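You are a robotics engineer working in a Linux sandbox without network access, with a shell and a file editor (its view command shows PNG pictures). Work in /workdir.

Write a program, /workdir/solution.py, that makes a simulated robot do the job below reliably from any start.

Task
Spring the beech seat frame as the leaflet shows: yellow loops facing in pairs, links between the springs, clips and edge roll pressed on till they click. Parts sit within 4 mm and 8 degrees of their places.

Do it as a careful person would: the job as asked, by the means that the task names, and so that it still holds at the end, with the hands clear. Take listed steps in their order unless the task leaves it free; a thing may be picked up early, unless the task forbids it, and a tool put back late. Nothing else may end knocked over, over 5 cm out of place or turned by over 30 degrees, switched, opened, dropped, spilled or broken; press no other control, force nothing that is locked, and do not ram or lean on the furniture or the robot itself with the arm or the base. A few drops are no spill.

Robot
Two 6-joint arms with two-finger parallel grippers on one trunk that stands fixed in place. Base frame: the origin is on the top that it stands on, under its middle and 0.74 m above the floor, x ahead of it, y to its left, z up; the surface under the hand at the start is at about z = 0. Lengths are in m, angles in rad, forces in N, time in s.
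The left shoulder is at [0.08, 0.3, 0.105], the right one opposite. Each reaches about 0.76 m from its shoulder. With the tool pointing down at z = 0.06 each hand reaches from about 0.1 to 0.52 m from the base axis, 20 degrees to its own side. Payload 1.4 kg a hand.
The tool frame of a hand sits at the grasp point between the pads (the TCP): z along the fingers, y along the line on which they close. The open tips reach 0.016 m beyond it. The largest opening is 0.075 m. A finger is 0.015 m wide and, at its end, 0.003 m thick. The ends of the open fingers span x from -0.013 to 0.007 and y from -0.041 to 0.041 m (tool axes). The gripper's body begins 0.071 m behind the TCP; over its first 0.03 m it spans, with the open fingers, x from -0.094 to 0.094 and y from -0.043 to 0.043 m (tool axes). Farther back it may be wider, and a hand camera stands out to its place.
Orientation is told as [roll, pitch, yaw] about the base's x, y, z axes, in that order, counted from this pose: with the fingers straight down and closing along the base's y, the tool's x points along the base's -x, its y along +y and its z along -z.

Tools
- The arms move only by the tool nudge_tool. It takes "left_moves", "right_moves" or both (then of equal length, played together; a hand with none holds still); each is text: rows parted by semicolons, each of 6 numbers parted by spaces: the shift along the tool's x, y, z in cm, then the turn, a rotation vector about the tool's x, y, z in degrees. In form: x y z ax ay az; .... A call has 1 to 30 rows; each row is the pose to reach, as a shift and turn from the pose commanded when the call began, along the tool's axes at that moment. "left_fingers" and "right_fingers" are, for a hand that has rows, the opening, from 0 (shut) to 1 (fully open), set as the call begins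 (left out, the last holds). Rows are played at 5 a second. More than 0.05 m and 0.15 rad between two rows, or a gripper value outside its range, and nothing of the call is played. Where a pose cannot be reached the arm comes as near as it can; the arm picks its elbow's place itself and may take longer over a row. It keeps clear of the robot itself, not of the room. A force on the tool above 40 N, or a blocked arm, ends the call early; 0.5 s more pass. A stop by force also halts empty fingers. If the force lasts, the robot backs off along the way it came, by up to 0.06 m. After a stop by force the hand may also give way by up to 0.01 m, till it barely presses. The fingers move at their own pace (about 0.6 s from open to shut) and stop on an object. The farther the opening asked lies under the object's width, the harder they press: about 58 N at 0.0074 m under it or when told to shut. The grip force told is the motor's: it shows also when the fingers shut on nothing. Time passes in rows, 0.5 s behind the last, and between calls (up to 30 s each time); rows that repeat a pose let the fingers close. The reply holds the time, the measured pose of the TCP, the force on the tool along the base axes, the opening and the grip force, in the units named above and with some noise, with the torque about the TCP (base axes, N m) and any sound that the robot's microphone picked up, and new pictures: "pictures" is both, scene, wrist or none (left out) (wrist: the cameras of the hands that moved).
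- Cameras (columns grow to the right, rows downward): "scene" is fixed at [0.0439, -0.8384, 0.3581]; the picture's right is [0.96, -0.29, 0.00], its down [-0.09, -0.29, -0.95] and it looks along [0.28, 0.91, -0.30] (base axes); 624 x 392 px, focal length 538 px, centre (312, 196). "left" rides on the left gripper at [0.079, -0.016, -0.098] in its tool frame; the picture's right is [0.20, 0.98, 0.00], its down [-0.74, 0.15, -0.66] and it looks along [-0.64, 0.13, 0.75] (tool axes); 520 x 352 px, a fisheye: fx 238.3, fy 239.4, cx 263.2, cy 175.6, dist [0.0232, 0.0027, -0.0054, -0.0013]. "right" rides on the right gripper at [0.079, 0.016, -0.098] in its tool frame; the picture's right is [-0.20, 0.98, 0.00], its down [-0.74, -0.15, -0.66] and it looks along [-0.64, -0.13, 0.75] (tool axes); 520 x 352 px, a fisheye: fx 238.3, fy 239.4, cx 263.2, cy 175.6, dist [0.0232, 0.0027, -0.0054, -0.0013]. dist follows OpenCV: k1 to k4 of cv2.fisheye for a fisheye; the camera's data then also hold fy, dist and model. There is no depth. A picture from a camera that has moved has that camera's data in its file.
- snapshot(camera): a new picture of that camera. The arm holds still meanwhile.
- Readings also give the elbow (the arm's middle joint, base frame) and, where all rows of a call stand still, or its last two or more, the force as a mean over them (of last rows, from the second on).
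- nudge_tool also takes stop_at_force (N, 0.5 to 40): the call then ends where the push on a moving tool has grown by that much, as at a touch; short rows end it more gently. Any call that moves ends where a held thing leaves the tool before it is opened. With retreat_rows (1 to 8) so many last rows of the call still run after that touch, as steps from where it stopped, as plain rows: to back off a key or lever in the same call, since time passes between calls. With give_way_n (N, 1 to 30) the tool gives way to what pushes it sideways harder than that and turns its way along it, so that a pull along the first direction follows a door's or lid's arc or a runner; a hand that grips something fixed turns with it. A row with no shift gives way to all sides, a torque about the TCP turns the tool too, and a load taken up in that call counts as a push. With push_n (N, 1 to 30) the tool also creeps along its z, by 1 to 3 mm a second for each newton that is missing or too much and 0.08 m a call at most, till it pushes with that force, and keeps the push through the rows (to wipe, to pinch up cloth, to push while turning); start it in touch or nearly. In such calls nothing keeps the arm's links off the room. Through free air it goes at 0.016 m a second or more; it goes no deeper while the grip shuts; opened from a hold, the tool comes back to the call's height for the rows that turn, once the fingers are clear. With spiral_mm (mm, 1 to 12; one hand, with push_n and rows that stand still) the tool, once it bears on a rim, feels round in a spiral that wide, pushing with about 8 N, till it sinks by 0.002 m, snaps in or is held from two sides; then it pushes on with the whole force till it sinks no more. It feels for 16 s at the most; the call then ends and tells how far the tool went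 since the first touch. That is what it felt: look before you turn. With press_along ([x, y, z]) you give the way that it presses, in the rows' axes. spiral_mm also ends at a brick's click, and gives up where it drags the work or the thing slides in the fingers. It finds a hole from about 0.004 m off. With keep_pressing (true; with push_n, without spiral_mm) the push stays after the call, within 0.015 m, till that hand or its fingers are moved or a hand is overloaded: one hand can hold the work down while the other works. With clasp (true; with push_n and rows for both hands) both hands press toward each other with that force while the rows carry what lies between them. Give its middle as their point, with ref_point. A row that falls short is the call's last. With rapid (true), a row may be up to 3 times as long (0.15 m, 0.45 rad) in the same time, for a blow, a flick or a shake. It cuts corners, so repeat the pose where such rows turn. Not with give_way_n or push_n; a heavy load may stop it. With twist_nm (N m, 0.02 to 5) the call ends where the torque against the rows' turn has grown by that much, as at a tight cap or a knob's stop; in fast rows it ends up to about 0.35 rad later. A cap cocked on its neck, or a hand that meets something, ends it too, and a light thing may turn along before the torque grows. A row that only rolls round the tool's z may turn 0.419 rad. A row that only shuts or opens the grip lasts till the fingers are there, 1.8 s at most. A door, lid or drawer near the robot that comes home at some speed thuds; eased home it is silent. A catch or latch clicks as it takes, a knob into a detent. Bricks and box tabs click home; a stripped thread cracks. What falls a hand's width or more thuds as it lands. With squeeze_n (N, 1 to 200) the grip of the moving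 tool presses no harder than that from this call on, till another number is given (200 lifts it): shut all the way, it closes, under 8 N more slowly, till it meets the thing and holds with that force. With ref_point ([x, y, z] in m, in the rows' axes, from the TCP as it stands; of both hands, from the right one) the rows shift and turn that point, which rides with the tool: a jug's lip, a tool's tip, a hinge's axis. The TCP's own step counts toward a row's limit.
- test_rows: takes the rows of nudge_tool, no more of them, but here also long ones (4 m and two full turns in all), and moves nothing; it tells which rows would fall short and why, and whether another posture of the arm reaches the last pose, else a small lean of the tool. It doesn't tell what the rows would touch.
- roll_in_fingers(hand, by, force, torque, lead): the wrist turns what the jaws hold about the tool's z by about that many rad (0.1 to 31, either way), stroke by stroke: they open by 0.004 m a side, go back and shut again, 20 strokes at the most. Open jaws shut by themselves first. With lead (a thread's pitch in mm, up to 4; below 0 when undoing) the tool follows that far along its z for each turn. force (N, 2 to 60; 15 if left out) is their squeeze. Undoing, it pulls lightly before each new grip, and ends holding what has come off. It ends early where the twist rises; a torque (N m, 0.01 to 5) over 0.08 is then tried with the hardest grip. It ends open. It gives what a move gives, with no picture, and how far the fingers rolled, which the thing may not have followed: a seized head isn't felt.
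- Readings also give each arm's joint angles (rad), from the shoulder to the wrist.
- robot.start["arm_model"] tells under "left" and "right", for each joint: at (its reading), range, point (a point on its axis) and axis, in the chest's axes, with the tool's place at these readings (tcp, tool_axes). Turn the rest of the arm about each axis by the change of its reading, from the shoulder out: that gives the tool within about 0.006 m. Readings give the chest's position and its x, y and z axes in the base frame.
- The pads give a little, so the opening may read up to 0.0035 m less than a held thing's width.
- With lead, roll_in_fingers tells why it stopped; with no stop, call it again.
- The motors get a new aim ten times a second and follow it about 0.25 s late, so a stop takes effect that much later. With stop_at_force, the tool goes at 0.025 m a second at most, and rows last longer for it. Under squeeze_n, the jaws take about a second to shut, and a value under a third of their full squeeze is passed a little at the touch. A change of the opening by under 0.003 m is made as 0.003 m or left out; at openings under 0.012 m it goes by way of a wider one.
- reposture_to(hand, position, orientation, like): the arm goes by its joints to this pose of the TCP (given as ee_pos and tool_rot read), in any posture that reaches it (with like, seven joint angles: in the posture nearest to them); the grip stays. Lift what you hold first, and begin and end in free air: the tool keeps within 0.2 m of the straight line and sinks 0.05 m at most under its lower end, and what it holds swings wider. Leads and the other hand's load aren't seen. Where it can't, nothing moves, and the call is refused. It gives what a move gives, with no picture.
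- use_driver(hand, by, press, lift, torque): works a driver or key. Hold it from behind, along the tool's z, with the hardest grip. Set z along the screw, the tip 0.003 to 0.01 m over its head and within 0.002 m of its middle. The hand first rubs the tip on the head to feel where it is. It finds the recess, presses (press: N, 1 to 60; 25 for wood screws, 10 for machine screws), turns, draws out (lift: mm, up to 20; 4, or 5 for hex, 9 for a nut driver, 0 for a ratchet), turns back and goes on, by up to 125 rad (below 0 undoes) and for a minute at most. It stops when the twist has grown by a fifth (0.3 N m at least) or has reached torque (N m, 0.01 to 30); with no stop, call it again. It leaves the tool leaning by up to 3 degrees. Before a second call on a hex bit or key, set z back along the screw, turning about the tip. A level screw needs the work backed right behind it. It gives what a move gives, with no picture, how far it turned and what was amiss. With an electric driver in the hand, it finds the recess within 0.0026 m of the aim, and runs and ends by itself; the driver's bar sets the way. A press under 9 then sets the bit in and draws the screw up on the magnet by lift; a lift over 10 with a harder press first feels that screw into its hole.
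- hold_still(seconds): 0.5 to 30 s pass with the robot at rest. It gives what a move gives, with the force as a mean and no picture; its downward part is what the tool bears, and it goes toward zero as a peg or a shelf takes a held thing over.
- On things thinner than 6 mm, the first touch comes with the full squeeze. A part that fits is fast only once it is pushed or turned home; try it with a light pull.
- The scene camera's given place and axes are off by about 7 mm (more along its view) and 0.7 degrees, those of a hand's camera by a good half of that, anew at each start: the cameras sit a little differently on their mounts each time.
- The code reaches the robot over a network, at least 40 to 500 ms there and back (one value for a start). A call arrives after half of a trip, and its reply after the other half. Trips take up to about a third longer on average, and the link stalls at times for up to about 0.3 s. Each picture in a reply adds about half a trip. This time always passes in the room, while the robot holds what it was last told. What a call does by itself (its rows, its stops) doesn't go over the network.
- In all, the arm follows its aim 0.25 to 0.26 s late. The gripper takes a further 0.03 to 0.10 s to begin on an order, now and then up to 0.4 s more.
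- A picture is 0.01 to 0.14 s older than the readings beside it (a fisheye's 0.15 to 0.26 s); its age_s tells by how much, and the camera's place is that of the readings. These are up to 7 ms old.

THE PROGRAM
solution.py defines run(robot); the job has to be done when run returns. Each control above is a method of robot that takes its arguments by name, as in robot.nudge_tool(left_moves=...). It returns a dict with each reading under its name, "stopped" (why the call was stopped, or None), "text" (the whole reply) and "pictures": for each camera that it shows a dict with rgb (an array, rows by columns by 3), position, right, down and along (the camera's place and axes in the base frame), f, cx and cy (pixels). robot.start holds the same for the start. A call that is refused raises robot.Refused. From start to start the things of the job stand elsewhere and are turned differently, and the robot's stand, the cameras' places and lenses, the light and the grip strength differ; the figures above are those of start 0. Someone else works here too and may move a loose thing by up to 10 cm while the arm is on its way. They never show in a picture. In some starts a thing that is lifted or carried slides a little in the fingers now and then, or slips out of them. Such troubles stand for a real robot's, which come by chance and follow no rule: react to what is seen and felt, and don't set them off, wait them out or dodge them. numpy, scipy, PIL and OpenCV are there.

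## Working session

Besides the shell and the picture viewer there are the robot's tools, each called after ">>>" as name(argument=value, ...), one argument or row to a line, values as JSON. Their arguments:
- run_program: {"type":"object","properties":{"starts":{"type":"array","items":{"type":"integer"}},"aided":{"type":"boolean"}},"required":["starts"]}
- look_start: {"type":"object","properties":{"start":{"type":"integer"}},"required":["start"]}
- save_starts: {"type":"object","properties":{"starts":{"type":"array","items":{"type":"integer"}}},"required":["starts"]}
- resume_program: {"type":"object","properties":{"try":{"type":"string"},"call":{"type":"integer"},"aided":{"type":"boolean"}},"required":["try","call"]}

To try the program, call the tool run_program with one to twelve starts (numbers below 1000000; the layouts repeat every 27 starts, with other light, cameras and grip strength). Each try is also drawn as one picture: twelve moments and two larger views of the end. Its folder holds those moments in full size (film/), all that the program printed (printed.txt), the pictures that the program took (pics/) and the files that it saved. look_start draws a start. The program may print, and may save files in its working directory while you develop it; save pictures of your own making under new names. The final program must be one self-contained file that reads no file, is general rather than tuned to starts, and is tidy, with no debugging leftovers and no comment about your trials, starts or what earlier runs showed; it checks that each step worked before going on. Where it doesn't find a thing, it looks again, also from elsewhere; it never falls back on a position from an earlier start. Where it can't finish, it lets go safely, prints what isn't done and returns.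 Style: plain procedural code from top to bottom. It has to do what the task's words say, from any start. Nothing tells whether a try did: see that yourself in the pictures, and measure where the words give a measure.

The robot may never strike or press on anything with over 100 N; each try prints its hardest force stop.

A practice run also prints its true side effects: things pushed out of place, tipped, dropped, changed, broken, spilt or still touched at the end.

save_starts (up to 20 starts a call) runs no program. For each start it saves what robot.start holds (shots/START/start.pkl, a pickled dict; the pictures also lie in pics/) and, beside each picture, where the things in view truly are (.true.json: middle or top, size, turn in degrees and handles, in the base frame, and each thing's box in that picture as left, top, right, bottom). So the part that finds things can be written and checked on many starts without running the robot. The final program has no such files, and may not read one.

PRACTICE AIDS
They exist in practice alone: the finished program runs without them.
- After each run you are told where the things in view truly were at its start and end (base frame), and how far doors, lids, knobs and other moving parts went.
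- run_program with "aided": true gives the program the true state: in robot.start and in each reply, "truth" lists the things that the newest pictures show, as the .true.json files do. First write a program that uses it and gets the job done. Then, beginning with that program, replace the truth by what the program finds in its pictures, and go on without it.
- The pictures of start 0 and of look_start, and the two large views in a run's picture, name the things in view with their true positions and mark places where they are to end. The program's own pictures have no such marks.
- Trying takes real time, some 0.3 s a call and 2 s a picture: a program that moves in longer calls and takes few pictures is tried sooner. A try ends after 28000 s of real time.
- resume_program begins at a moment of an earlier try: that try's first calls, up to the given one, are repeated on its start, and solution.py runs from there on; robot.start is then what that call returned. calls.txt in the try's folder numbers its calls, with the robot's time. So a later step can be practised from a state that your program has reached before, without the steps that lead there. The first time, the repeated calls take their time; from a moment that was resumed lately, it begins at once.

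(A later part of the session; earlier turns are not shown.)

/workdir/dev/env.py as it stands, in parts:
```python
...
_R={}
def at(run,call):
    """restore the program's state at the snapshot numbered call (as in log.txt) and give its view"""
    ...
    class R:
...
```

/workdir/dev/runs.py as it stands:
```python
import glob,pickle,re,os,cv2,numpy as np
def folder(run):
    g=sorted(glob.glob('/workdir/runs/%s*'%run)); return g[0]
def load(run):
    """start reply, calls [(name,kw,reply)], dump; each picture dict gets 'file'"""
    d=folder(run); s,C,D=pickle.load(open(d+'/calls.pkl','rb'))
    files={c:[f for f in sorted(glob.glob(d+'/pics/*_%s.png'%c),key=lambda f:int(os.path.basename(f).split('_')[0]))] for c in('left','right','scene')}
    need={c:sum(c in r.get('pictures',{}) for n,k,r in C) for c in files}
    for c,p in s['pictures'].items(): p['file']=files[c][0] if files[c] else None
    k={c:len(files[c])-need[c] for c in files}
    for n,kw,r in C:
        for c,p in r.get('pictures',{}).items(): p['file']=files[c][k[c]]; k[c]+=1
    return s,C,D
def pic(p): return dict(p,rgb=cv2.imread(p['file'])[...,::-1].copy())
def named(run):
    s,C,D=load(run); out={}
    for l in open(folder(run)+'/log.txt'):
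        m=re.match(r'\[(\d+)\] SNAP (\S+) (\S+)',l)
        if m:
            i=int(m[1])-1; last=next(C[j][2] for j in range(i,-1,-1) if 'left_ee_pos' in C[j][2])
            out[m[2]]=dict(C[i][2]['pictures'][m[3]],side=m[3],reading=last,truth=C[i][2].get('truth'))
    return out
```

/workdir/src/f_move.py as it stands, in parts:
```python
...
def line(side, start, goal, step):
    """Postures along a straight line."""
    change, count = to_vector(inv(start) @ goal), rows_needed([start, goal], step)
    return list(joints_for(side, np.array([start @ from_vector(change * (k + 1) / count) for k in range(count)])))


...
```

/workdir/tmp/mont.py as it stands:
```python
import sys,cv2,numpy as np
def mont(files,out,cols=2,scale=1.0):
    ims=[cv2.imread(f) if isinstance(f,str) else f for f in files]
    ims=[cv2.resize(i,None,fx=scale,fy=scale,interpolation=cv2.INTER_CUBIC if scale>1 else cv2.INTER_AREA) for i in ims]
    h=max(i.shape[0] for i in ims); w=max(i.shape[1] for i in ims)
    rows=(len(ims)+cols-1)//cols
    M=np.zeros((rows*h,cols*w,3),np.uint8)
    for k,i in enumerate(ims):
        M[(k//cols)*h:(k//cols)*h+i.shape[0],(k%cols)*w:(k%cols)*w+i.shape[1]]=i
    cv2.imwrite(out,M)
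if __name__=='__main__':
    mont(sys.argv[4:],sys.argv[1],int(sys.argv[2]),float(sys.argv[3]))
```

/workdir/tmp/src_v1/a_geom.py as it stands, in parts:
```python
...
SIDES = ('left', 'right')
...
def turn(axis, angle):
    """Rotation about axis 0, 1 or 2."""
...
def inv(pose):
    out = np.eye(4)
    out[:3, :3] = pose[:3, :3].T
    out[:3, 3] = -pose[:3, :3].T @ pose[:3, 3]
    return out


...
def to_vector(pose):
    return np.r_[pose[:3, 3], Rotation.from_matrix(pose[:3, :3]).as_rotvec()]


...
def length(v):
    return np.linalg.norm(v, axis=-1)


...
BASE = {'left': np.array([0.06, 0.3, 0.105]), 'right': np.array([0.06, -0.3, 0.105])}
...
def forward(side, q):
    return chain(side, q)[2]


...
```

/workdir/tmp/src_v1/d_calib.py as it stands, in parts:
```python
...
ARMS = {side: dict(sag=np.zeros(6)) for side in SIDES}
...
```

View /workdir/runs/020_start0/film.png

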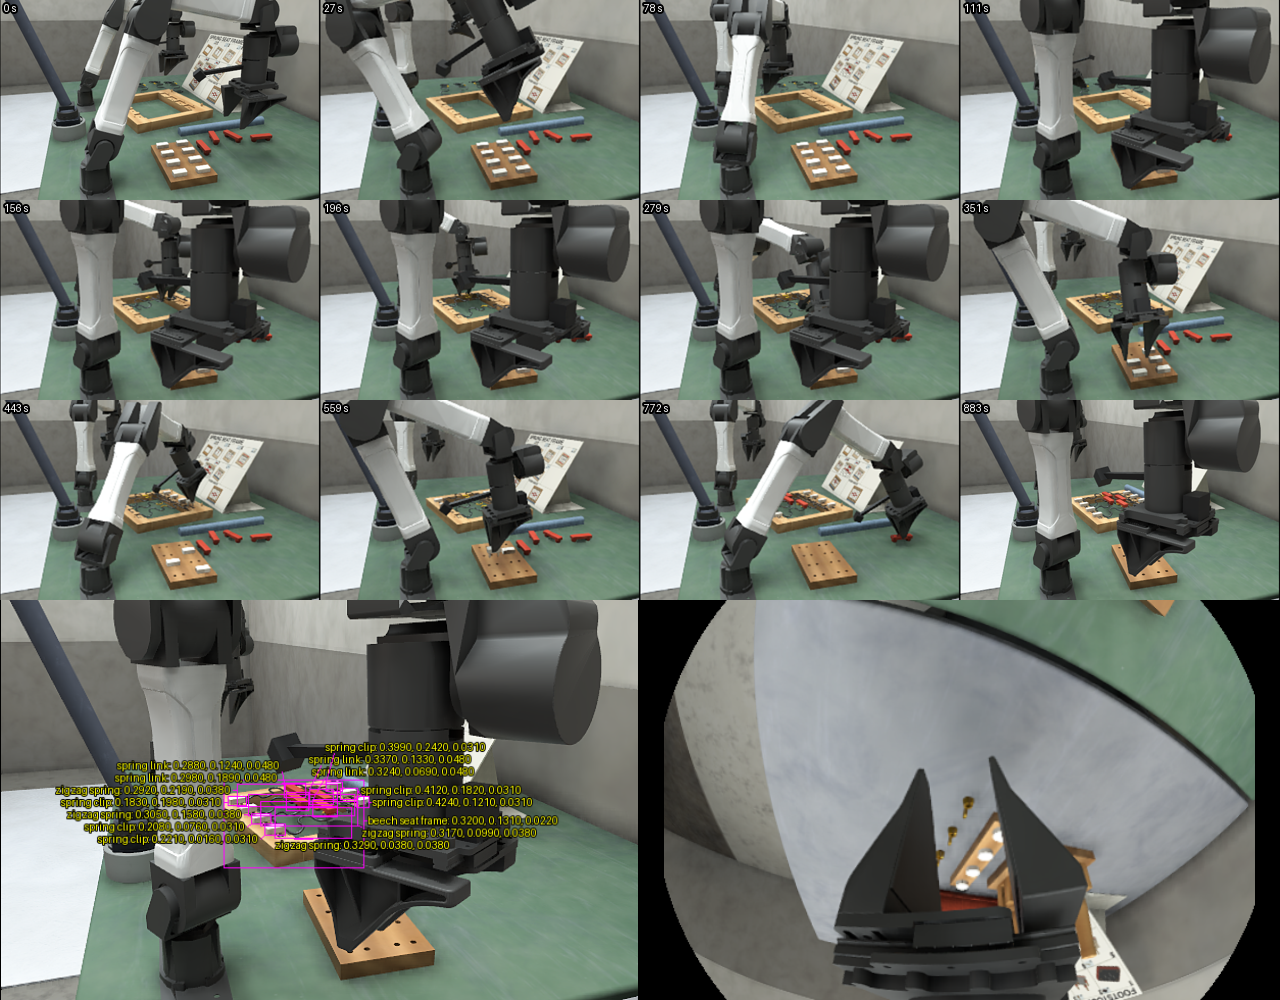

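```bash
cd /workdir; cat tmp/fakeA.txt tmp/fakeB.txt; cat tmp/lg.sh; for s in 0 1 5 6; do echo == $s; grep -nE "FAILED|NOT HOME|LOST|SEARCH|BLOCKED|TEXT.*(stopped|reach|force)|no frame|REFUSED|Traceback" runs/020_start$s/log.txt | cut -c1-200 | head -30; done
```

```text
layout 1 in place 17 of 17; picks 27 calls 400 pics 98 sim 993 s, cpu 47 s
layout 2 in place 17 of 17; picks 28 calls 418 pics 102 sim 1024 s, cpu 80 s
layout 3 in place 17 of 17; picks 26 calls 399 pics 96 sim 976 s, cpu 55 s
layout 4 in place 17 of 17; picks 29 calls 431 pics 103 sim 1064 s, cpu 65 s
layout 5 in place 17 of 17; picks 27 calls 405 pics 98 sim 977 s, cpu 62 s
Not done: the edge roll at x = 0.000, y = -0.146 on the frame.
layout 6 in place 16 of 17; picks 20 calls 336 pics 90 sim 829 s, cpu 48 s
Not done: the link at x = 0.000, y = -0.025 on the frame.
Not done: the link at x = 0.000, y = 0.025 on the frame.
Not done: the edge roll at x = 0.000, y = -0.146 on the frame.
layout 7 in place 2 of 17; picks 2 calls 64 pics 26 sim 148 s, cpu 15 s
layout 8 in place 17 of 17; picks 27 calls 412 pics 99 sim 1016 s, cpu 57 s
Not done: the edge roll at x = 0.000, y = -0.146 on the frame.
layout 9 in place 16 of 17; picks 20 calls 328 pics 90 sim 756 s, cpu 50 s
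layout 10 in place 17 of 17; picks 25 calls 387 pics 94 sim 940 s, cpu 53 s
layout 11 in place 17 of 17; picks 25 calls 380 pics 94 sim 916 s, cpu 55 s
layout 12 in place 17 of 17; picks 24 calls 363 pics 92 sim 867 s, cpu 52 s
layout 13 in place 17 of 17; picks 31 calls 461 pics 109 sim 1136 s, cpu 65 s
layout 14 in place 17 of 17; picks 29 calls 432 pics 104 sim 1051 s, cpu 66 s
layout 15 in place 17 of 17; picks 26 calls 402 pics 97 sim 1005 s, cpu 60 s
layout 16 in place 17 of 17; picks 32 calls 471 pics 112 sim 1171 s, cpu 74 s
layout 17 in place 17 of 17; picks 24 calls 374 pics 92 sim 918 s, cpu 60 s
Not done: the edge roll at x = 0.000, y = -0.146 on the frame.
layout 18 in place 16 of 17; picks 24 calls 377 pics 98 sim 897 s, cpu 66 s
layout 19 in place 17 of 17; picks 26 calls 407 pics 96 sim 982 s, cpu 54 s
Not done: the link at x = 0.000, y = -0.025 on the frame.
Not done: the link at x = 0.000, y = 0.025 on the frame.
Not done: the edge roll at x = 0.000, y = -0.146 on the frame.
layout 20 in place 4 of 17; picks 5 calls 102 pics 36 sim 247 s, cpu 86 s
layout 21 in place 17 of 17; picks 26 calls 390 pics 97 sim 944 s, cpu 57 s
layout 22 in place 17 of 17; picks 26 calls 396 pics 96 sim 952 s, cpu 54 s
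layout 23 in place 17 of 17; picks 26 calls 394 pics 96 sim 952 s, cpu 55 s
layout 24 in place 17 of 17; picks 23 calls 361 pics 90 sim 864 s, cpu 52 s
layout 25 in place 17 of 17; picks 30 calls 446 pics 106 sim 1089 s, cpu 58 s
layout 26 in place 17 of 17; picks 26 calls 394 pics 96 sim 983 s, cpu 47 s
#!/bin/sh
# compact log: lg.sh RUN [from] [to]
awk -v a=${2:-0} -v b=${3:-9999} '{n=substr($1,2)+0} n>=a && n<=b' runs/$1/log.txt | grep -v -E "learn .* chi [0-9]\.[0-9] share (0\.[89]|1)" | sed -E 's/ +/ /g; s/\[ /[/g; s/ \]/]/g' | cut -c1-${W:-130}
== 0
8:[22] no frame 0.0 0
10:[22] no frame 0.0 0
12:[22] no frame 0.38 102
158:[175] PLACING FAILED
224:[253] SEARCH frame [0.3158 0.1371]
226:[257] NOT HOME
235:[268] GRIP FAILED
269:[311] SEARCH edge roll [ 0.4926 -0.0834]
275:[324] SEARCH edge roll [ 0.1455 -0.1272]
== 1
4:[22] no frame 0.51 162
8:[22] no frame 0.0 0
10:[22] no frame 0.0 0
12:[22] no frame 0.0 0
195:[239] PLACING FAILED
233:[270] PLACING FAILED
332:[410] SEARCH edge roll [0.3918 0.0173]
== 5
3:[22] no frame 0.35 8
8:[22] no frame 0.0 0
10:[22] no frame 0.0 0
89:[113] TEXT ['stops so far: 1', 'stopped in row 4 (left hand): the arm was blocked; the commanded pose is now the measured one'] stopped in row 4 (left hand): the arm was blocked; the commanded pose
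91:[114] TEXT ["left hand out of reach, approached as far as the arm can: row 1 (row 1: the arm can't take that pose from this posture; short by 0.0 m and 0.052 rad)", 'stops so far: 1'] None
95:[116] NOT HOME
128:[138] TEXT ["left hand out of reach, approached as far as the arm can: row 6 (row 6: the arm would meet the robot's body; short by 0.009 m and 0.035 rad)", 'heard: snap', 'stops so far: 1'] None
130:[139] TEXT ['stops so far: 2, the hardest at 40 N', 'stopped in row 1 (left hand): the force on the tool passed its limit at 40 N (the readings are from after the stop); the commanded pose is now 
372:[302] SEARCH edge roll [ 0.4007 -0.0919]
== 6
8:[22] no frame 0.0 0
10:[22] no frame 0.0 0
12:[22] no frame 1.0 3
104:[114] PLACING FAILED
284:[351] SEARCH edge roll [0.3723 0.0134]
287:[353] SEARCH edge roll [0.3737 0.0134]
290:[355] SEARCH edge roll [0.3743 0.0147]
293:[357] SEARCH edge roll [0.3737 0.014 ]
296:[359] SEARCH edge roll [0.3745 0.0135]
299:[361] SEARCH edge roll [0.3744 0.0138]
302:[363] SEARCH edge roll [0.3726 0.0142]
305:[365] SEARCH edge roll [0.3736 0.0139]
```

```bash
cd /workdir; mkdir -p tmp/src_v2; cp src/*.py tmp/src_v2/; W=170 tmp/lg.sh 020_start0 160 180; echo ...; W=170 tmp/lg.sh 020_start0 240 345
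```

```text
[160] learn right chi 14.0 share 0.98 304
[160] held (0.73, 27, [-0.1, 0.1, -0.1, 0.0, 2.5, -0.2])
[160] ALIGN depth 0.0 [-4.1 -0.8 13.9 -6.3 19.5 -2.1]
[162] held (0.73, 27, [-0.3, 0.1, -0.0, -0.0, 0.0, -0.2])
[162] ALIGN depth -0.0 [-3.8 -0.1 14. -4.5 23.7 0.5]
[164] learn right chi 10.2 share 0.97 300
[164] held (0.73, 27, [0.2, -0.0, -0.1, -0.5, 0.8, 0.1])
[164] ALIGN depth 4.3 [-0.2 -0.3 9.7 -4.2 10.5 -1.4]
[166] held (0.7, 26, [-0.2, 0.1, -0.1, -0.4, 1.2, 0.2])
[166] ALIGN depth -0.2 [-5.3 -1.9 14.2 -11. 22.7 0.5]
[168] held (0.62, 23, [0.3, 0.0, -0.0, 0.4, 0.6, -0.1])
[168] ALIGN depth 6.7 [1. -1.1 7.3 -1.4 13.5 -3.1]
[170] held (0.7, 26, [-0.2, 0.1, -0.1, -0.1, 3.0, -0.1])
[170] ALIGN depth -0.3 [-8.3 -1. 14.3 -8.5 18. -0.2]
[172] held (0.76, 28, [0.4, 0.1, 0.1, -0.1, -0.2, 0.5])
[172] ALIGN depth 0.4 [4. -0.4 13.6 -7.4 25.8 -3.6]
[174] held (0.66, 25, [-0.2, 0.1, -0.0, -0.1, 3.1, 0.2])
[174] ALIGN depth -0.2 [-10.8 -0.6 14.2 -7.5 12.2 1.5]
[175] PLACING FAILED
[177] learn right chi 21.1 share 0.97 453
[177] held (0.87, 33, [0.4, -0.0, -0.1, -0.1, -2.0, -0.9])
[177] ALIGN depth -32.8 [0.7 0.9 46.8 -3.8 7. 6.9]
[179] learn right chi 10.7 share 0.98 403
[179] held (0.57, 21, [-0.2, 0.0, -0.2, 0.1, -10.9, -0.6])
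[179] ALIGN depth 8.8 [-1.5 0.5 5.2 0.3 10.1 1.3]
...
[240] ===== link right cost 2.3 True width 0.018 lean 35 [0.425 -0.16 1.381] [0.062 0.]
[242] track link [(0.98, 79, 1)]
[244] GRIP link right off [2.3 0.5 2.3 -1.8 0.9 3.1] width 0.0168
[247] held (0.98, 53, [0.6, 0.0, -0.0, -0.6, -10.8, 0.0])
[247] ALIGN depth -12.5 [-1.7 1.3 21.3 5.2 -0.8 5.1]
[249] held (0.93, 52, [0.7, 0.0, -0.2, -0.9, -6.3, -0.8])
[249] ALIGN depth 9.6 [0.4 -0.2 -0.8 5.5 8.4 -3.3]
[253] learn right chi 52.9 share 0.94 295
[253] learn right chi 52.3 share 0.94 295
[253] SEARCH frame [0.3158 0.1371]
[257] NOT HOME
[257] ===== link left cost 0.0 True width 0.018 lean -0 [0.302 0.197 1.805] [0.062 0.]
[259] relocate 0.89 83 [0.2 -0.9 -1.5 5.9 -12.1 -3.5]
[261] GRIP link left off [0.5 -0.5 1.2 -3.3 -0. 3.] width 0.0168
[264] relocate 0.96 78 [0.1 -0.5 -0.1 1. 4.9 -7.8]
[264] ===== link right cost 0.9 True width 0.018 lean 20 [0.368 -0.21 1.579] [-0.062 0.]
[268] track link [(0.0, 0, 0), (0.87, 66, 95)]
[268] GRIP FAILED
[268] ===== link right cost 0.9 True width 0.018 lean 20 [0.41 -0.295 1.54] [-0.062 0.]
[271] track link [(0.93, 77, 1)]
[273] GRIP link right off [0.6 -0.7 0.6 2. 2.1 1.6] width 0.0168
[277] held (0.96, 50, [-1.6, 0.0, -0.1, 0.5, 12.4, 2.0])
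[277] ALIGN depth -15.3 [-1.1 1.5 24.1 -4.5 -20.1 -3.6]
[279] held (0.98, 51, [-1.6, 0.0, -0.1, -0.3, 13.5, 1.1])
[279] ALIGN depth 8.0 [-0.2 1.4 0.8 -0.6 -4.3 3.2]
[283] relocate 0.92 80 [-0.8 0.4 -1.4 -5.5 -13. 5.9]
[283] ===== link right cost 1.8 True width 0.018 lean 25 [0.483 -0.166 -1.313] [0. 0.0245]
[285] track link [(0.95, 81, 3)]
[287] GRIP link right off [0.6 0.1 2.8 -1.6 -3.4 7.9] width 0.0168
[290] held (0.8, 45, [0.9, -0.2, -0.2, 0.4, -7.1, -2.4])
[290] ALIGN depth -15.9 [1. 0.8 24.7 2.3 5.4 2.5]
[292] held (0.82, 46, [0.6, -0.2, -0.3, -0.8, -10.1, -2.7])
[292] ALIGN depth 5.2 [-1.8 1.5 3.6 3.5 4.9 2.5]
[296] relocate 0.97 85 [0. 1.5 -0.3 -18.1 -7.3 2.3]
[296] ===== link right cost 1.6 True width 0.018 lean 30 [0.561 -0.197 3.08] [0. -0.0245]
[299] track link [(0.98, 80, 4)]
[301] GRIP link right off [0.1 1.1 0.6 0.7 -0. 2.2] width 0.0168
[305] held (0.98, 51, [0.4, -0.0, 0.1, -0.2, 7.6, 0.2])
[305] ALIGN depth -15.2 [0.9 0.9 24. -4.7 -12.9 -3.3]
[307] held (0.92, 48, [0.5, -0.1, 0.1, 0.0, 1.5, 0.2])
[307] ALIGN depth 7.7 [-0.1 1.8 1.1 -1.4 3.9 4.5]
[311] relocate 0.99 83 [0.1 1.9 -0.3 -13.3 -9.7 -1.2]
[311] SEARCH edge roll [0.4926 -0.0834]
[313] found edge roll [0.496 -0.084 0.06] 0.89 1.0
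[313] ===== edge roll right cost 3.1 False width 0.025 lean 15 [0.496 -0.084 0.06] [0. -0.146]
[316] track edge roll [(0.9, 190, 0)]
[318] GRIP edge roll right off [1.1 0.5 -1.1 0.1 0.7 -3.4] width 0.0248
[321] held (0.95, 137, [-0.6, 0.5, -0.3, -2.7, 5.4, -1.4])
[324] SEARCH edge roll [0.1455 -0.1272]
[326] found edge roll [0.145 -0.129 -0.014] 1.0 1.0
[326] ===== edge roll left cost 0.2 True width 0.025 lean 10 [0.145 -0.129 -0.014] [0. -0.146]
[330] track edge roll [(0.77, 164, 1)]
[332] GRIP edge roll left off [1.5 -0.8 -1.8 1.4 -0.4 1.7] width 0.0252
[336] held (0.82, 117, [-0.4, 0.0, -0.3, 2.3, -3.1, 8.5])
[336] ALIGN depth -21.3 [0.2 -0.1 33.3 5.3 -5.3 -9.1]
[338] held (0.74, 108, [-0.4, 0.2, -0.3, 1.1, -1.2, 4.8])
[338] ALIGN depth 8.1 [-1. -0.1 3.9 -0. 4.4 2.8]
[340] TEXT ['heard: snap'] None
[340] PRESS 22 [-5.78, 2.0, 18.25] z 27.9
```

```bash
cd /workdir; cat dev/env.py | head -90; cat tmp/w6.py; cat tmp/w8.py
```

```text
import sys,glob,pickle,os,time
sys.path.insert(0,'/workdir/dev'); sys.path.insert(0,'/workdir/tmp')
for _f in sorted(glob.glob('/workdir/src/*.py')): exec(compile(open(_f).read(),_f,'exec'))
from mont import mont
import runs
np.set_printoptions(precision=2,suppress=True,linewidth=200)
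def read_pose(r,side):
    pose=shift(*r[side+'_ee_pos']); pose[:3,:3]=Rotation.from_euler('xyz',r[side+'_tool_rot']).as_matrix(); return pose@TOOL_DOWN
def old(run):
    out={}
    for n,c,r,l in pickle.load(open(f'/workdir/runs/{run}/log.pkl','rb')):
        if c!='both': out[n]=dict(r['pictures'][c],side=c,reading=l,truth=r.get('truth'))
    return out
def draw(view,items,crop=(0,0,520,352),s=2,edges=True,gamma=1):
    im=(view['rgb'][crop[1]:crop[3],crop[0]:crop[2],::-1]/255)**gamma*255
    im=cv2.resize(im.astype(np.uint8),None,fx=s,fy=s,interpolation=cv2.INTER_CUBIC)
    for it in items:
        shape,pose=it[:2]; clear=clear_pixels(view,it[2] if len(it)>2 else ())
        P,px,n,c=edge_model(view,shape,pose,clear,True)
        if len(P)<3: continue
        o,w=find_edges(view,px,n,c,2,clear)
        for p,oo,ww in zip(px,o,w):
            u,v=np.round((p-crop[:2]+.5)*s-.5).astype(int)
            col=(0,255,0) if ww>0.3 and abs(oo)<0.5 else (0,255,255) if ww>0.3 and abs(oo)<1 else (255,0,255) if ww>0.3 else (0,0,255)
            if 0<=u<im.shape[1]-1 and 0<=v<im.shape[0]-1: im[v:v+1+(s>1.4),u:u+1+(s>1.4)]=col
    return im
def mount_of(p,width=0.075):
    M=inv(read_pose(p['reading'],p['side']))@camera_pose(p); v=make_view(p,M); v['blind']=blank(v); v['blind'][245:]=1
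    X=fit([v],finger_shape(width),np.eye(4),[.004]*3+[.004]*3,reaches=(16,12,9,6,4,3,2,2),about=M)['pose']; return inv(X)@M
def start_pic(st,h): return dict(st['pictures'][h],side=h,reading=st)
def tview(p,M,T=None):
    T=read_pose(p['reading'],p['side']) if T is None else T
    v=make_view(p,T@M); v['tool']=T; v['blind']=blind_spot(v,T,p['reading'][p['side']+'_grip_width']); return v
def shapefit(make,x,items,sig,reaches=(4,3,2,2,2,2),spread=[.004]*3+[.05]*3):
    """items: [view,pose,covers]; x in mm"""
    from scipy.spatial import cKDTree
    x=np.array(x,float); n=len(x)
    def res(v,X,x,E):
        P,px,nn,c=edge_model(v,make(x*1e-3),X,np.ones((352,520),np.uint8),True); i=cKDTree(px).query(E)[1]; return ((E-px[i])*nn[i]).sum(1)
    for reach in reaches:
        N=n+6*len(items); H=np.eye(N)*1e-9; g=np.zeros(N); R=[]
        for k,(v,X,cov) in enumerate(items):
            cl=clear_pixels(v,cov); P,px,nn,c=edge_model(v,make(x*1e-3),X,cl,True); o,w=find_edges(v,px,nn,c,reach,cl); E=(px+nn*o[:,None])[w>0.4]
            sl=slice(n+6*k,n+6*k+6); H[sl,sl]+=np.diag(1/np.array(spread)**2)
            if len(E)<10: continue
            r=res(v,X,x,E); J=np.zeros((len(r),N)); R.append(r)
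            for j in range(n): d=np.eye(n)[j]*0.3; J[:,j]=(res(v,X,x+d,E)-res(v,X,x-d,E))/0.6
            for j in range(6): d=np.eye(6)[j]*(3e-4 if j<3 else 5e-3); J[:,n+6*k+j]=(res(v,X@from_vector(d),x,E)-res(v,X@from_vector(-d),x,E))/2/d[j]
            w=1/(1+(r/(reach/4))**2); H+=J.T*w@J; g-=J.T*w@r
        H[:n,:n]+=np.diag(1/np.array(sig,float)**2); d=np.linalg.solve(H,g); x=x+d[:n]
        for k,it in enumerate(items): it[1]=it[1]@from_vector(d[n+6*k:n+6*k+6])
    print('fit',x,'+-',np.sqrt(np.diag(np.linalg.inv(H))[:n]),'res',np.median(np.abs(np.concatenate(R)))); return x
def recentre(v,X,mid,colour,rad=45):
    c=project(v,apply(X,np.array(mid))); yy,xx=np.indices((352,520))
    for _ in range(4):
        m=(v['colours'][colour]>0.6)&(np.hypot(xx-c[0],yy-c[1])<rad)&(v['blind']==0); c=np.array([xx[m].mean(),yy[m].mean()])
    import cam
    d=v['camera'][:3,:3]@cam.ray_c(dict(f=v['focal'][0],fy=v['focal'][1],cx=v['centre'][0],cy=v['centre'][1],dist=v['dist']),c)
    p=apply(X,np.array(mid)); e=v['camera'][:3,3]; return shift(*(e+d*length(p-e)-p))@X

def log(*a): print(*a)
def setup(st):
    for h in SIDES:
        p=start_pic(st,h); p=p if 'rgb' in p else runs.pic(p)
        ARMS[h]['nominal']=inv(read_pose(st,h))@camera_pose(p); ARMS[h]['mount']=mount_of(p)
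def cview(p):
    h=p['side']; v=make_view(p,None); v.update(side=h,q=inverse(h,camera_pose(p)@inv(ARMS[h]['nominal']))); aim(v)
    v['blind']=blind_spot(v,v['tool'],p['reading'][h+'_grip_width']); return v
SH={S['name']:S for S in(SPRING,CLIP,LINK,ROLL)}
_R={}
def at(run,call):
    """restore the program's state at the snapshot numbered call (as in log.txt) and give its view"""
    if run not in _R: _R[run]=runs.load(run)
    s,C,D=_R[run]; i,(B,A,P,b)=[x for x in D['views'] if x[0]<=call][-1]
    import copy; B,A,P=copy.deepcopy((B,A,P))
    BELIEF.update(B); WORLD.update(board=b,unknown=D['unknown']); PARTS[:]=[dict(p,shape=SH[p['shape']]) for p in P]
    for h in SIDES: ARMS[h].update(A[h])
    side=C[i-1][1]['camera']; p=runs.pic(C[i-1][2]['pictures'][side])
    class R:
        def snapshot(s,camera): return dict(pictures={side:p})
    SESSION['robot']=R(); v=look(side); v['call']=i; return v
def label(im,t): cv2.putText(im,str(t),(5,18),0,0.6,(0,255,255),1); return im
exec(open('/workdir/dev/env.py').read())
# w6.py run:call ... : overlay of the belief
ims=[]; s=float(os.environ.get('S',1.5)); crop=eval(os.environ.get('CROP','(0,0,520,290)'))
log=lambda *a:None
for a in sys.argv[1:]:
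    r,cs=a.split(':')
    for c in cs.split(','):
        v=at(r,int(c)); it=[]
        if os.environ.get('OV','1')=='1':
            it=[(FRAME,frame_pose(),things())]+[(p['shape'],where(p)) for p in PARTS if p['rest']==v['side']]
        ims.append(label(draw(v,it,s=s,crop=crop),'%s %d'%(r,v['call'])))
mont(ims,'tmp/m.png',int(os.environ.get('COLS',2)),1)
exec(open('/workdir/dev/env.py').read())
log=lambda *a:None; ims=[]
for a in sys.argv[1:]:
    r,cs=a.split(':')
    for c in cs.split(','):
        v=at(r,int(c)); p=[p for p in PARTS if p['rest']==v['side']][0]; sight_frame(v); check_hold(p,v)
        u=project(v,(v['tool']@PAD)[:3,3]).astype(int); R=int(os.environ.get('R',50))
        ims.append(label(draw(v,[(p['shape'],where(p))],s=190/R,crop=(u[0]-R,max(0,u[1]-R),u[0]+R,max(0,u[1]-R)+2*R)),v['call']))
mont(ims,'tmp/m.png',4,1)
```

```bash
cd /workdir; W=170 tmp/lg.sh 020_start0 148 160; echo; W=150 tmp/lg.sh 020_start1 212 275 | grep -v held; echo; W=150 tmp/lg.sh 020_start6 88 125 | grep -v held; S=1.2 COLS=2 python3 tmp/w6.py 020_start0:158,160,164,168
```

```text
[150] ===== clip right cost 1.5 True width 0.016 lean 30 [0.314 -0.294 3.122] [-0.093 -0.1103]
[153] track board [(0.83, 405, 4)]
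[153] relocate 0.92 47 [-0. 0. -0.1 -0.2 -4.7 -0.7]
[155] GRIP clip right off [0.8 -0.5 0.2 2.1 2.7 1.5] width 0.0147
[158] learn right chi 13.8 share 0.98 275
[158] held (0.54, 20, [-0.0, 0.0, -0.0, 0.5, 4.9, -0.1])
[158] ALIGN depth -31.1 [3.1 -3.4 45.1 2.9 -10.6 7.5]
[160] learn right chi 14.0 share 0.98 304
[160] held (0.73, 27, [-0.1, 0.1, -0.1, 0.0, 2.5, -0.2])
[160] ALIGN depth 0.0 [-4.1 -0.8 13.9 -6.3 19.5 -2.1]

[214] ===== clip left cost 0.0 True width 0.016 lean 5 [0.267 -0.043 -2.927] [0.031 -0.1103]
[216] track board [(0.94, 304, 2)]
[216] relocate 0.94 49 [0. 0. -0.1 -0.6 -0.9 -0.1]
[218] GRIP clip left off [0.3 0.4 1.4 -4.1 2.6 4.9] width 0.0148
[222] ALIGN depth -32.3 [-0.9 -1.7 46.3 -1.3 -7.1 -1.]
[224] ALIGN depth 0.8 [-0.8 -2. 13.2 -10.6 4.7 0.9]
[226] ALIGN depth 0.8 [-0.8 -2.2 13.2 -12.9 2.2 2.6]
[228] ALIGN depth 0.8 [0.9 -2.3 13.2 -13.8 5.6 3.2]
[230] ALIGN depth 0.7 [-1.4 -3.1 13.3 -12.7 0.7 5.5]
[232] ALIGN depth 0.9 [3. -1.6 13.1 -10.3 8.2 0.7]
[234] ALIGN depth 0.7 [-4.5 -2.4 13.3 -12.5 -2.1 2.6]
[236] ALIGN depth 0.7 [5.9 -1.9 13.3 -15.2 1.2 4.]
[238] ALIGN depth 0.6 [-7.8 -3.5 13.4 -19.8 8. 5.1]
[239] PLACING FAILED
[241] ALIGN depth -31.5 [-0. -1.4 45.5 0.9 -7.1 7.3]
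[243] ALIGN depth 7.0 [-0.7 -0.7 7. 0.2 -1.5 -1.5]
[246] ===== clip left cost 0.0 True width 0.016 lean 5 [0.356 0.137 1.653] [0.031 -0.1103]
[248] relocate 1.0 52 [-0.7 -0.5 0.4 6.9 -5.7 -3.2]
[250] GRIP clip left off [0.7 -1.1 0.3 3.3 0.7 3.2] width 0.0148
[253] ALIGN depth -32.6 [-0.2 -0.5 46.6 2. -5.2 1.2]
[255] ALIGN depth 0.8 [-1.5 -2.8 13.2 -17.9 10.7 -2.]
[257] ALIGN depth 0.8 [-0.6 -2.4 13.2 -14.5 4. -1.5]
[259] ALIGN depth 0.8 [0.7 -2.1 13.2 -16.1 0.5 -2.9]
[261] ALIGN depth 1.0 [-2.1 -1.8 13. -12.8 6.8 -0.4]
[263] ALIGN depth 0.8 [3.4 -2.4 13.2 -18.8 2.7 0.6]
[265] ALIGN depth 0.7 [-4.4 -2.9 13.3 -15.3 -1.4 2.3]
[267] ALIGN depth 0.8 [4.3 -1. 13.2 -14.3 9.4 -0.8]
[269] ALIGN depth -2.6 [-5.3 -1.4 16.6 -14.8 25.7 1.9]
[270] PLACING FAILED
[272] ALIGN depth -31.8 [0.6 -0.4 45.8 -1.3 -0.9 3.7]
[274] ALIGN depth -0.7 [-0.7 -1.4 14.7 -16.2 -46.8 -2.]

[88] relocate 0.97 194 [-0.4 0. 0.3 4.7 -5.8 1.5]
[88] ===== clip right cost 6.2 False width 0.016 lean -15 [0.126 -0.178 2.736] [-0.031 -0.1103]
[91] track board [(0.82, 558, 3)]
[91] relocate 0.92 47 [0.1 0.1 -0.1 1.2 0.1 -1.2]
[93] GRIP clip right off [-0.4 1.1 -0.4 -3.7 -0.8 2.3] width 0.0151
[97] ALIGN depth -30.0 [-2.7 -3.3 44. -8.3 1.4 1.6]
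[99] ALIGN depth 0.2 [0.5 -3.7 13.8 8.5 -7.1 -3.9]
[101] ALIGN depth 0.2 [1.1 -4. 13.8 9.4 -10.3 -0.8]
[103] ALIGN depth 0.5 [-1. -2.7 13.5 11.9 -5.6 0.6]
[105] ALIGN depth 0.2 [1. -3.9 13.8 10.1 -15.1 -5.6]
[107] ALIGN depth 0.5 [1.9 -1.3 13.5 17.6 0.4 -0.3]
[109] ALIGN depth 0.1 [-1.8 -3.1 13.9 12.6 -11.4 -0.8]
[111] ALIGN depth 0.5 [3.5 -2.4 13.5 14.3 -4.9 -1.]
[113] ALIGN depth 0.5 [-6. -2.9 13.5 12.5 -8.9 -7.5]
[114] PLACING FAILED
[117] track board [(0.76, 403, 0), (0.66, 399, 0)]
[117] ALIGN depth -41.8 [3.6 0.5 55.8 0.7 3.4 -11.6]
[119] track board [(0.74, 465, 0), (0.62, 437, 0)]
[119] ALIGN depth 9.1 [-1. -0.6 4.9 -4.5 9.1 -3.4]
[122] ===== clip right cost 6.2 False width 0.016 lean -15 [0.129 -0.177 2.745] [-0.031 -0.1103]
[124] track board [(0.77, 520, 0), (0.67, 519, 0)]
[124] relocate 0.94 47 [0.4 -0.2 -0.3 2.4 0.6 -1.1]
```

View /workdir/tmp/m.png

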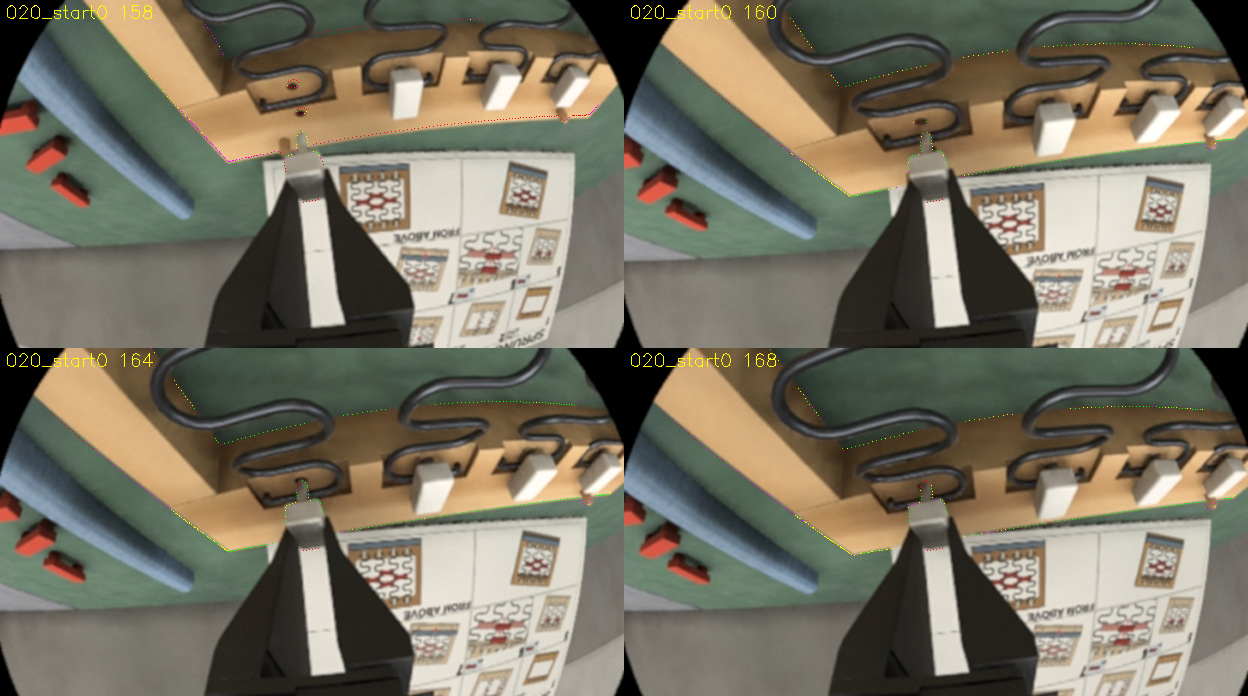

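```bash
cd /workdir; S=3 CROP="(190,60,330,190)" COLS=3 python3 tmp/w6.py 020_start1:222,224,228,236 020_start6:99,107
```

```text
(no output)
```

View /workdir/tmp/m.png

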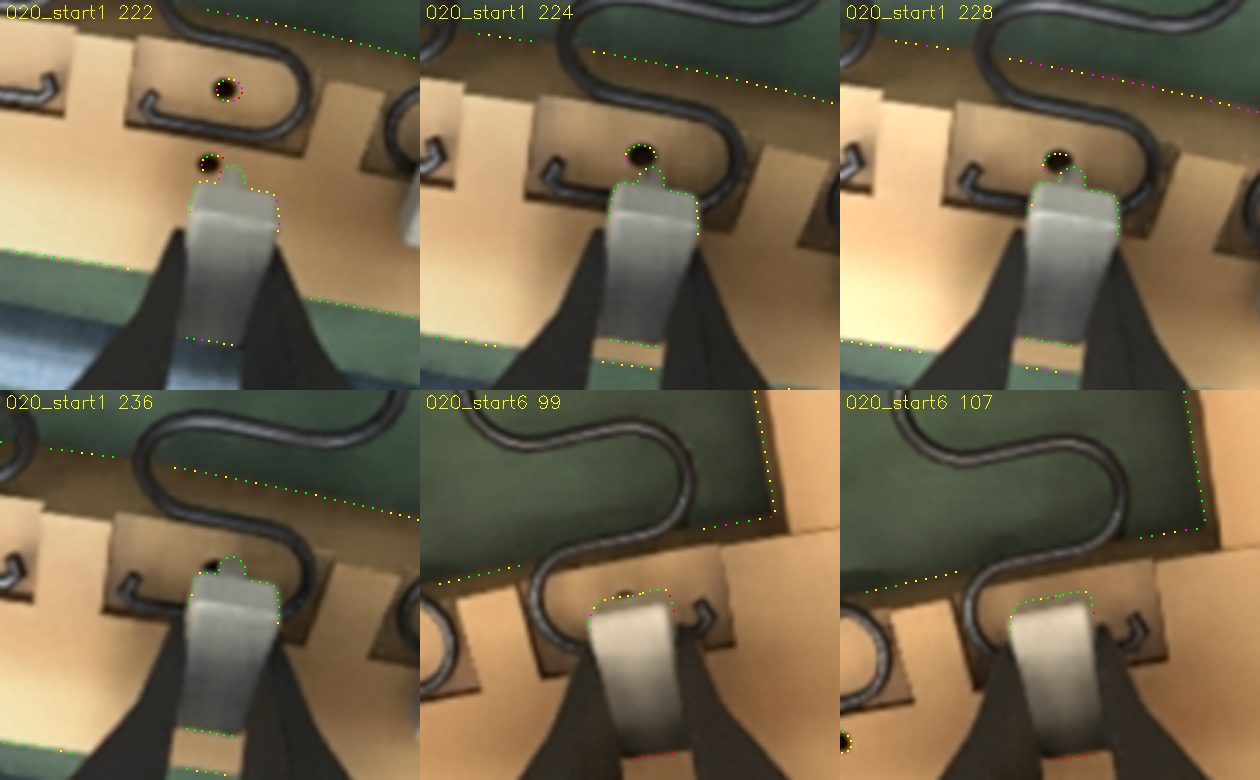

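```bash
cd /workdir; cat > tmp/j1.py <<'E'
exec(open('/workdir/dev/env.py').read())
log=lambda *a:None
for a in sys.argv[1:]:
    r,cs=a.split(':')
    for c in cs.split(','):
        v=at(r,int(c)); A=ARMS[v['side']]; s,C,D=_R[r]; rep=C[v['call']-2][2]
        d=to_vector(inv(forward(v['side'],A['command']+A['sag']))@forward(v['side'],v['q']))
        print(r,c,v['side'],'q',v['q'],'q-cmd',((v['q']-A['command'])*1e3).round(1),'sag',(A['sag']*1e3).round(1),'F',rep[v['side']+'_force'])
E
python3 tmp/j1.py 020_start1:216,222,224,226,228,230,241,243,253,255,257 020_start0:158,160,162,164 020_start6:97,99,101,103
```

```text
020_start1 216 left q [0.97 0.53 1.32 1.23 1.6  1.15] q-cmd [ 0.1 -0.3  5.4 -1.3 -1.2 -1.7] sag [ 0.6  1.7  2.7  0.4  0.9 -0.5] F [0.2, -0.1, 0.0]
020_start1 222 left q [ 0.48  0.52  1.25  1.3   1.46 -1.04] q-cmd [ 1.   6.8 -5.7  3.9  1.  -0.4] sag [ 0.4  1.5  2.7  0.5  0.3 -0.8] F [-3.2, 1.7, -2.6]
020_start1 224 left q [ 0.48  0.52  1.39  1.15  1.45 -1.04] q-cmd [  0.2  -1.4 -19.3  15.3   4.9   0.8] sag [ 0.4  1.5  2.7  0.5  0.3 -0.8] F [-1.9, 0.6, 1.1]
020_start1 226 left q [ 0.48  0.52  1.39  1.15  1.46 -1.03] q-cmd [  2.8  -5.4 -14.9  12.8   5.8   2.5] sag [ 0.4  1.5  2.7  0.5  0.3 -0.8] F [-2.3, 1.2, 0.3]
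020_start1 228 left q [ 0.48  0.51  1.4   1.15  1.46 -1.04] q-cmd [ -0.8  -6.  -14.8  11.5   4.4   3.1] sag [ 0.4  1.5  2.7  0.5  0.3 -0.8] F [0.3, 1.0, 3.1]
020_start1 230 left q [ 0.49  0.53  1.38  1.16  1.46 -1.03] q-cmd [  0.3  -3.  -18.8  17.    7.    1.9] sag [ 0.4  1.5  2.7  0.5  0.3 -0.8] F [-2.3, 0.4, 2.0]
020_start1 241 left q [ 0.57  0.31  1.55  1.21  1.46 -0.94] q-cmd [-0.7  8.  -4.8  3.5  2.2  3.2] sag [0.  2.  2.5 0.5 0.4 0.1] F [0.7, -0.9, 0.8]
020_start1 243 left q [ 0.58  0.33  1.69  1.05  1.46 -0.94] q-cmd [-0.4  5.4 -5.2  5.3  1.9  0.9] sag [0.  2.  2.5 0.5 0.4 0.1] F [4.1, -1.5, 1.4]
020_start1 253 left q [ 0.48  0.53  1.25  1.3   1.45 -1.04] q-cmd [-1.6  8.2 -9.9  7.3  0.6 -0. ] sag [-1.3  2.8  0.2  1.7 -0.5 -0.4] F [3.0, -1.0, 0.6]
020_start1 255 left q [ 0.48  0.52  1.4   1.14  1.45 -1.04] q-cmd [  0.3  -6.8 -12.    6.6   3.   -0. ] sag [-1.3  2.8  0.2  1.7 -0.5 -0.4] F [0.2, -0.4, 2.4]
020_start1 257 left q [ 0.49  0.52  1.39  1.15  1.46 -1.04] q-cmd [ -0.9  -8.  -11.5   9.    2.8  -2.1] sag [-1.3  2.8  0.2  1.7 -0.5 -0.4] F [-2.8, 1.2, 2.0]
020_start0 158 right q [0.8  0.83 0.8  1.15 1.87 0.51] q-cmd [ 5.9  6.3 -2.5  5.3  1.6  3.6] sag [2.1 3.7 1.7 2.5 1.1 1.3] F [0.6, 0.6, 0.1]
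020_start0 160 right q [0.8  0.79 1.01 0.95 1.88 0.51] q-cmd [ 1.9 -4.  -6.8 -1.5  5.  -1.7] sag [2.1 3.7 1.7 2.5 1.1 1.3] F [3.3, 2.0, 2.2]
020_start0 162 right q [0.8  0.78 1.02 0.94 1.88 0.5 ] q-cmd [-0.1 -7.1 -3.8 -4.1  6.9 -5.1] sag [2.1 3.7 1.7 2.5 1.1 1.3] F [-2.2, -1.7, -2.4]
020_start0 164 right q [0.8  0.78 1.03 0.94 1.87 0.51] q-cmd [ 1.6 -0.5 -1.7 -2.9  3.9 -0.5] sag [2.1 3.7 1.7 2.5 1.1 1.3] F [-3.2, -3.3, -0.8]
020_start6 97 right q [ 1.49  0.77  0.87  1.41  1.79 -1.67] q-cmd [ 2.5 -7.5 24.4 -3.9 -3.7  1.3] sag [ 1.   4.5 -2.   2.2 -0.5 -1.3] F [0.1, 0.2, -1.0]
020_start6 99 right q [ 1.49  0.74  1.05  1.24  1.8  -1.67] q-cmd [ -0.9 -22.2  18.2  -0.3   6.3   1.4] sag [ 1.   4.5 -2.   2.2 -0.5 -1.3] F [-1.7, -1.0, 3.1]
020_start6 101 right q [ 1.49  0.74  1.06  1.23  1.8  -1.67] q-cmd [  2.1 -29.6  30.7  -7.2   8.5  -0.7] sag [ 1.   4.5 -2.   2.2 -0.5 -1.3] F [-0.4, -0.1, 2.0]
020_start6 103 right q [ 1.49  0.74  1.05  1.23  1.8  -1.67] q-cmd [  3.5 -27.9  27.4  -5.9   7.8   1.7] sag [ 1.   4.5 -2.   2.2 -0.5 -1.3] F [-0.4, -8.5, -2.6]
```

```bash
cd /workdir; cat > tmp/j2.py <<'E'
exec(open('/workdir/dev/env.py').read())
import re
ims=[]
im=np.full((4*200,6*210,3),255,np.uint8)
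for k,r in enumerate(sys.argv[1:]):
    s,C,D=runs.load(r); L=open(f'runs/{r}/log.txt').read()
    hov=set(int(m) for m in re.findall(r'\[(\d+)\] ALIGN depth -[1-9]\d',L))|set(int(m) for m in re.findall(r'\[(\d+)\] track',L))
    E={h:[] for h in SIDES}
    for i,(B,A,P,b) in D['views']:
        if i in hov:
            h=C[i-1][1]['camera']; E[h].append(np.r_[A[h]['q'],A[h]['q']-A[h]['command']])
    for h,col in zip(SIDES,((255,0,0),(0,0,255))):
        e=np.array(E[h]); print(r,h,len(e),'mean',(e[:,6:].mean(0)*1e3).round(1),'sd',(e[:,6:].std(0)*1e3).round(1))
        for j in range(6):
            cv2.line(im,(j*210,k*200+100),(j*210+200,k*200+100),(200,200,200))
            for x in e: cv2.circle(im,(int(j*210+5+200*(x[j]-[-1.5,-.5,.4,-.2,.8,-2.1][j])/[3.5,1.8,2.4,1.8,1.5,4.2][j]),int(k*200+100-x[6+j]*3.5e3)),2,col,-1)
cv2.imwrite('tmp/m.png',im)
E
python3 tmp/j2.py 020_start0 020_start1 020_start5 020_start6
```

```text
020_start0 left 17 mean [ 0.6  3.  -0.5  2.4  0.5  0.5] sd [ 1.6  4.5 10.2  7.1  2.   3. ]
020_start0 right 21 mean [0.6 2.7 3.7 0.2 0.8 0. ] sd [2.8 3.8 7.4 5.5 2.  2.3]
020_start1 left 38 mean [-0.5  1.9  2.7 -0.1  1.1  0. ] sd [1.5 2.6 4.4 2.8 2.  2. ]
020_start1 right 5 mean [ 0.2  3.1  1.9  1.5 -0.1  1.1] sd [1.1 2.8 6.7 4.8 1.4 2.2]
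020_start5 left 19 mean [0.6 1.3 0.7 0.7 1.  0.2] sd [1.1 4.3 3.5 2.9 1.8 1.8]
020_start5 right 17 mean [ 1.7 -5.  14.9 -7.6  3.1 -2.8] sd [ 2.9  6.4 12.2  6.7  3.2  3.8]
020_start6 left 27 mean [ 1.2  3.4 -1.2  2.6  0.8  0.7] sd [1.8 3.4 4.1 2.7 1.6 1.8]
020_start6 right 12 mean [ 0.8  2.7  4.3 -0.4  1.1  0.4] sd [1.8 5.4 6.8 5.  1.5 2.3]
```

View /workdir/tmp/m.png

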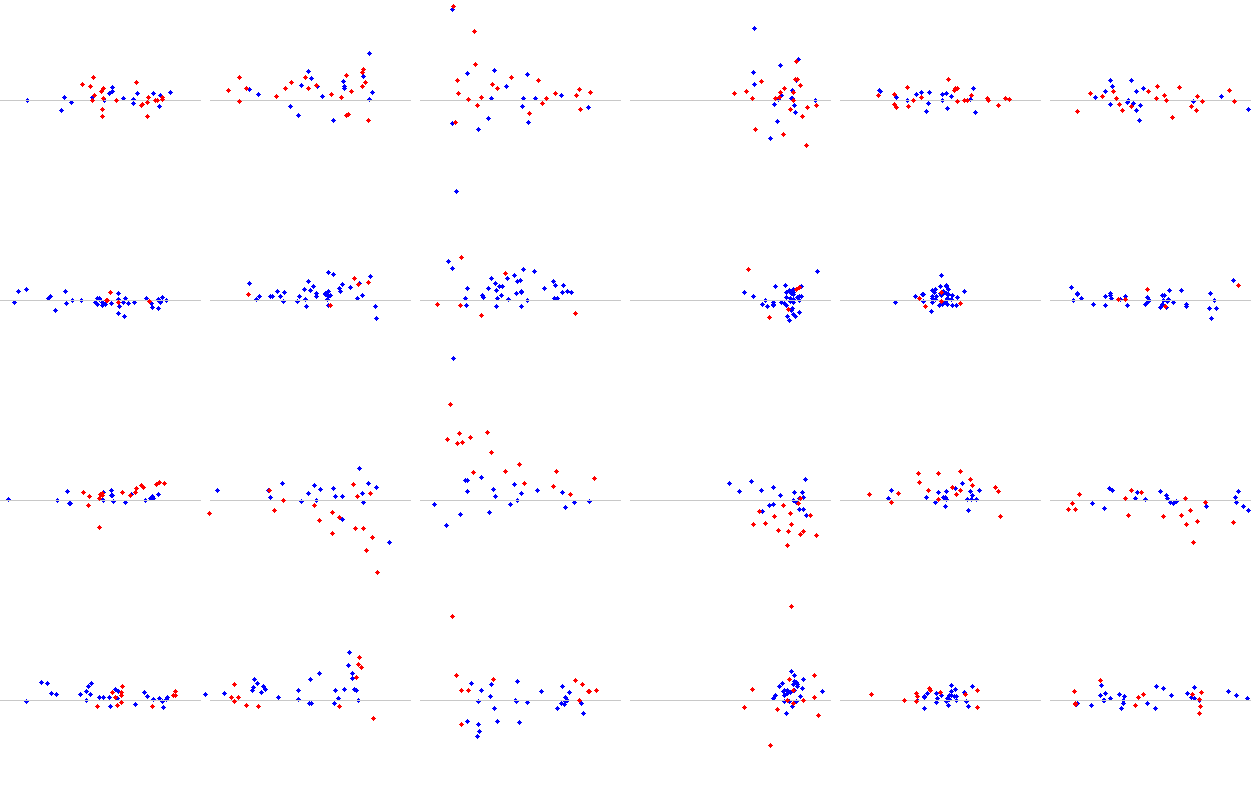

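```bash
cd /workdir; cat > tmp/j3.py <<'E'
exec(open('/workdir/dev/env.py').read())
import re
im=np.full((4*200,6*210,3),255,np.uint8)
for k,r in enumerate(sys.argv[1:]):
    s,C,D=runs.load(r); L=open(f'runs/{r}/log.txt').read()
    hov=set(int(m) for m in re.findall(r'\[(\d+)\] ALIGN depth -[1-9]\d',L))|set(int(m) for m in re.findall(r'\[(\d+)\] track',L))
    E={h:[] for h in SIDES}
    for i,(B,A,P,b) in D['views']:
        if i in hov:
            h=C[i-1][1]['camera']; X=forward(h,A[h]['q']); Y=forward(h,A[h]['command']); R=turn(2,np.arctan2(*(X[:2,3]-BASE[h][:2])[::-1]))[:3,:3]
            E[h].append(np.r_[i,R.T@(X[:3,3]-Y[:3,3]),R.T@to_vector(X@inv(Y))[3:],length(X[:2,3]-BASE[h][:2])])
    for h,col in zip(SIDES,((255,0,0),(0,0,255))):
        e=np.array(E[h]); print(r,h,len(e),'mean',(e[:,1:7].mean(0)*1e3).round(1),'sd',(e[:,1:7].std(0)*1e3).round(1))
        for j in range(6):
            cv2.line(im,(j*210,k*200+100),(j*210+200,k*200+100),(200,200,200))
            for x in e: cv2.circle(im,(int(j*210+5+(x[0]*.45 if j<3 else x[7]*350)),int(k*200+100-x[1+j%3]*2e4)),2,col,-1)
cv2.imwrite('tmp/m.png',im)
E
python3 tmp/j3.py 020_start0 020_start1 020_start5 020_start6
```

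```text
020_start0 left 17 mean [-0.6 -0.2 -1.1  0.3  5.1  0. ] sd [1.3 0.6 2.4 1.8 6.5 2.5]
020_start0 right 21 mean [-0.9 -0.  -2.  -0.9  6.5  0.4] sd [0.6 1.  1.4 1.9 3.3 2.3]
020_start1 left 38 mean [-0.7  0.4 -1.4  1.   4.5  0.5] sd [0.6 0.5 1.  1.8 2.4 2.3]
020_start1 right 5 mean [-0.8  0.1 -2.   0.4  6.6 -1. ] sd [0.6 0.4 2.2 1.3 3.1 1.8]
020_start5 left 19 mean [-0.4 -0.1 -0.6  1.2  2.7 -0.1] sd [0.5 0.5 2.2 2.  5.6 1.9]
020_start5 right 17 mean [-1.2  0.4 -1.7 -3.3  2.6  3.8] sd [0.5 0.7 2.1 2.5 4.2 2.7]
020_start6 left 27 mean [-0.4 -0.2 -0.9  0.9  4.8 -0.5] sd [0.5 0.4 1.2 1.4 2.9 1.8]
020_start6 right 12 mean [-0.9  0.2 -2.4 -0.5  6.8  0.2] sd [0.4 0.7 2.2 2.2 4.1 3.1]
```

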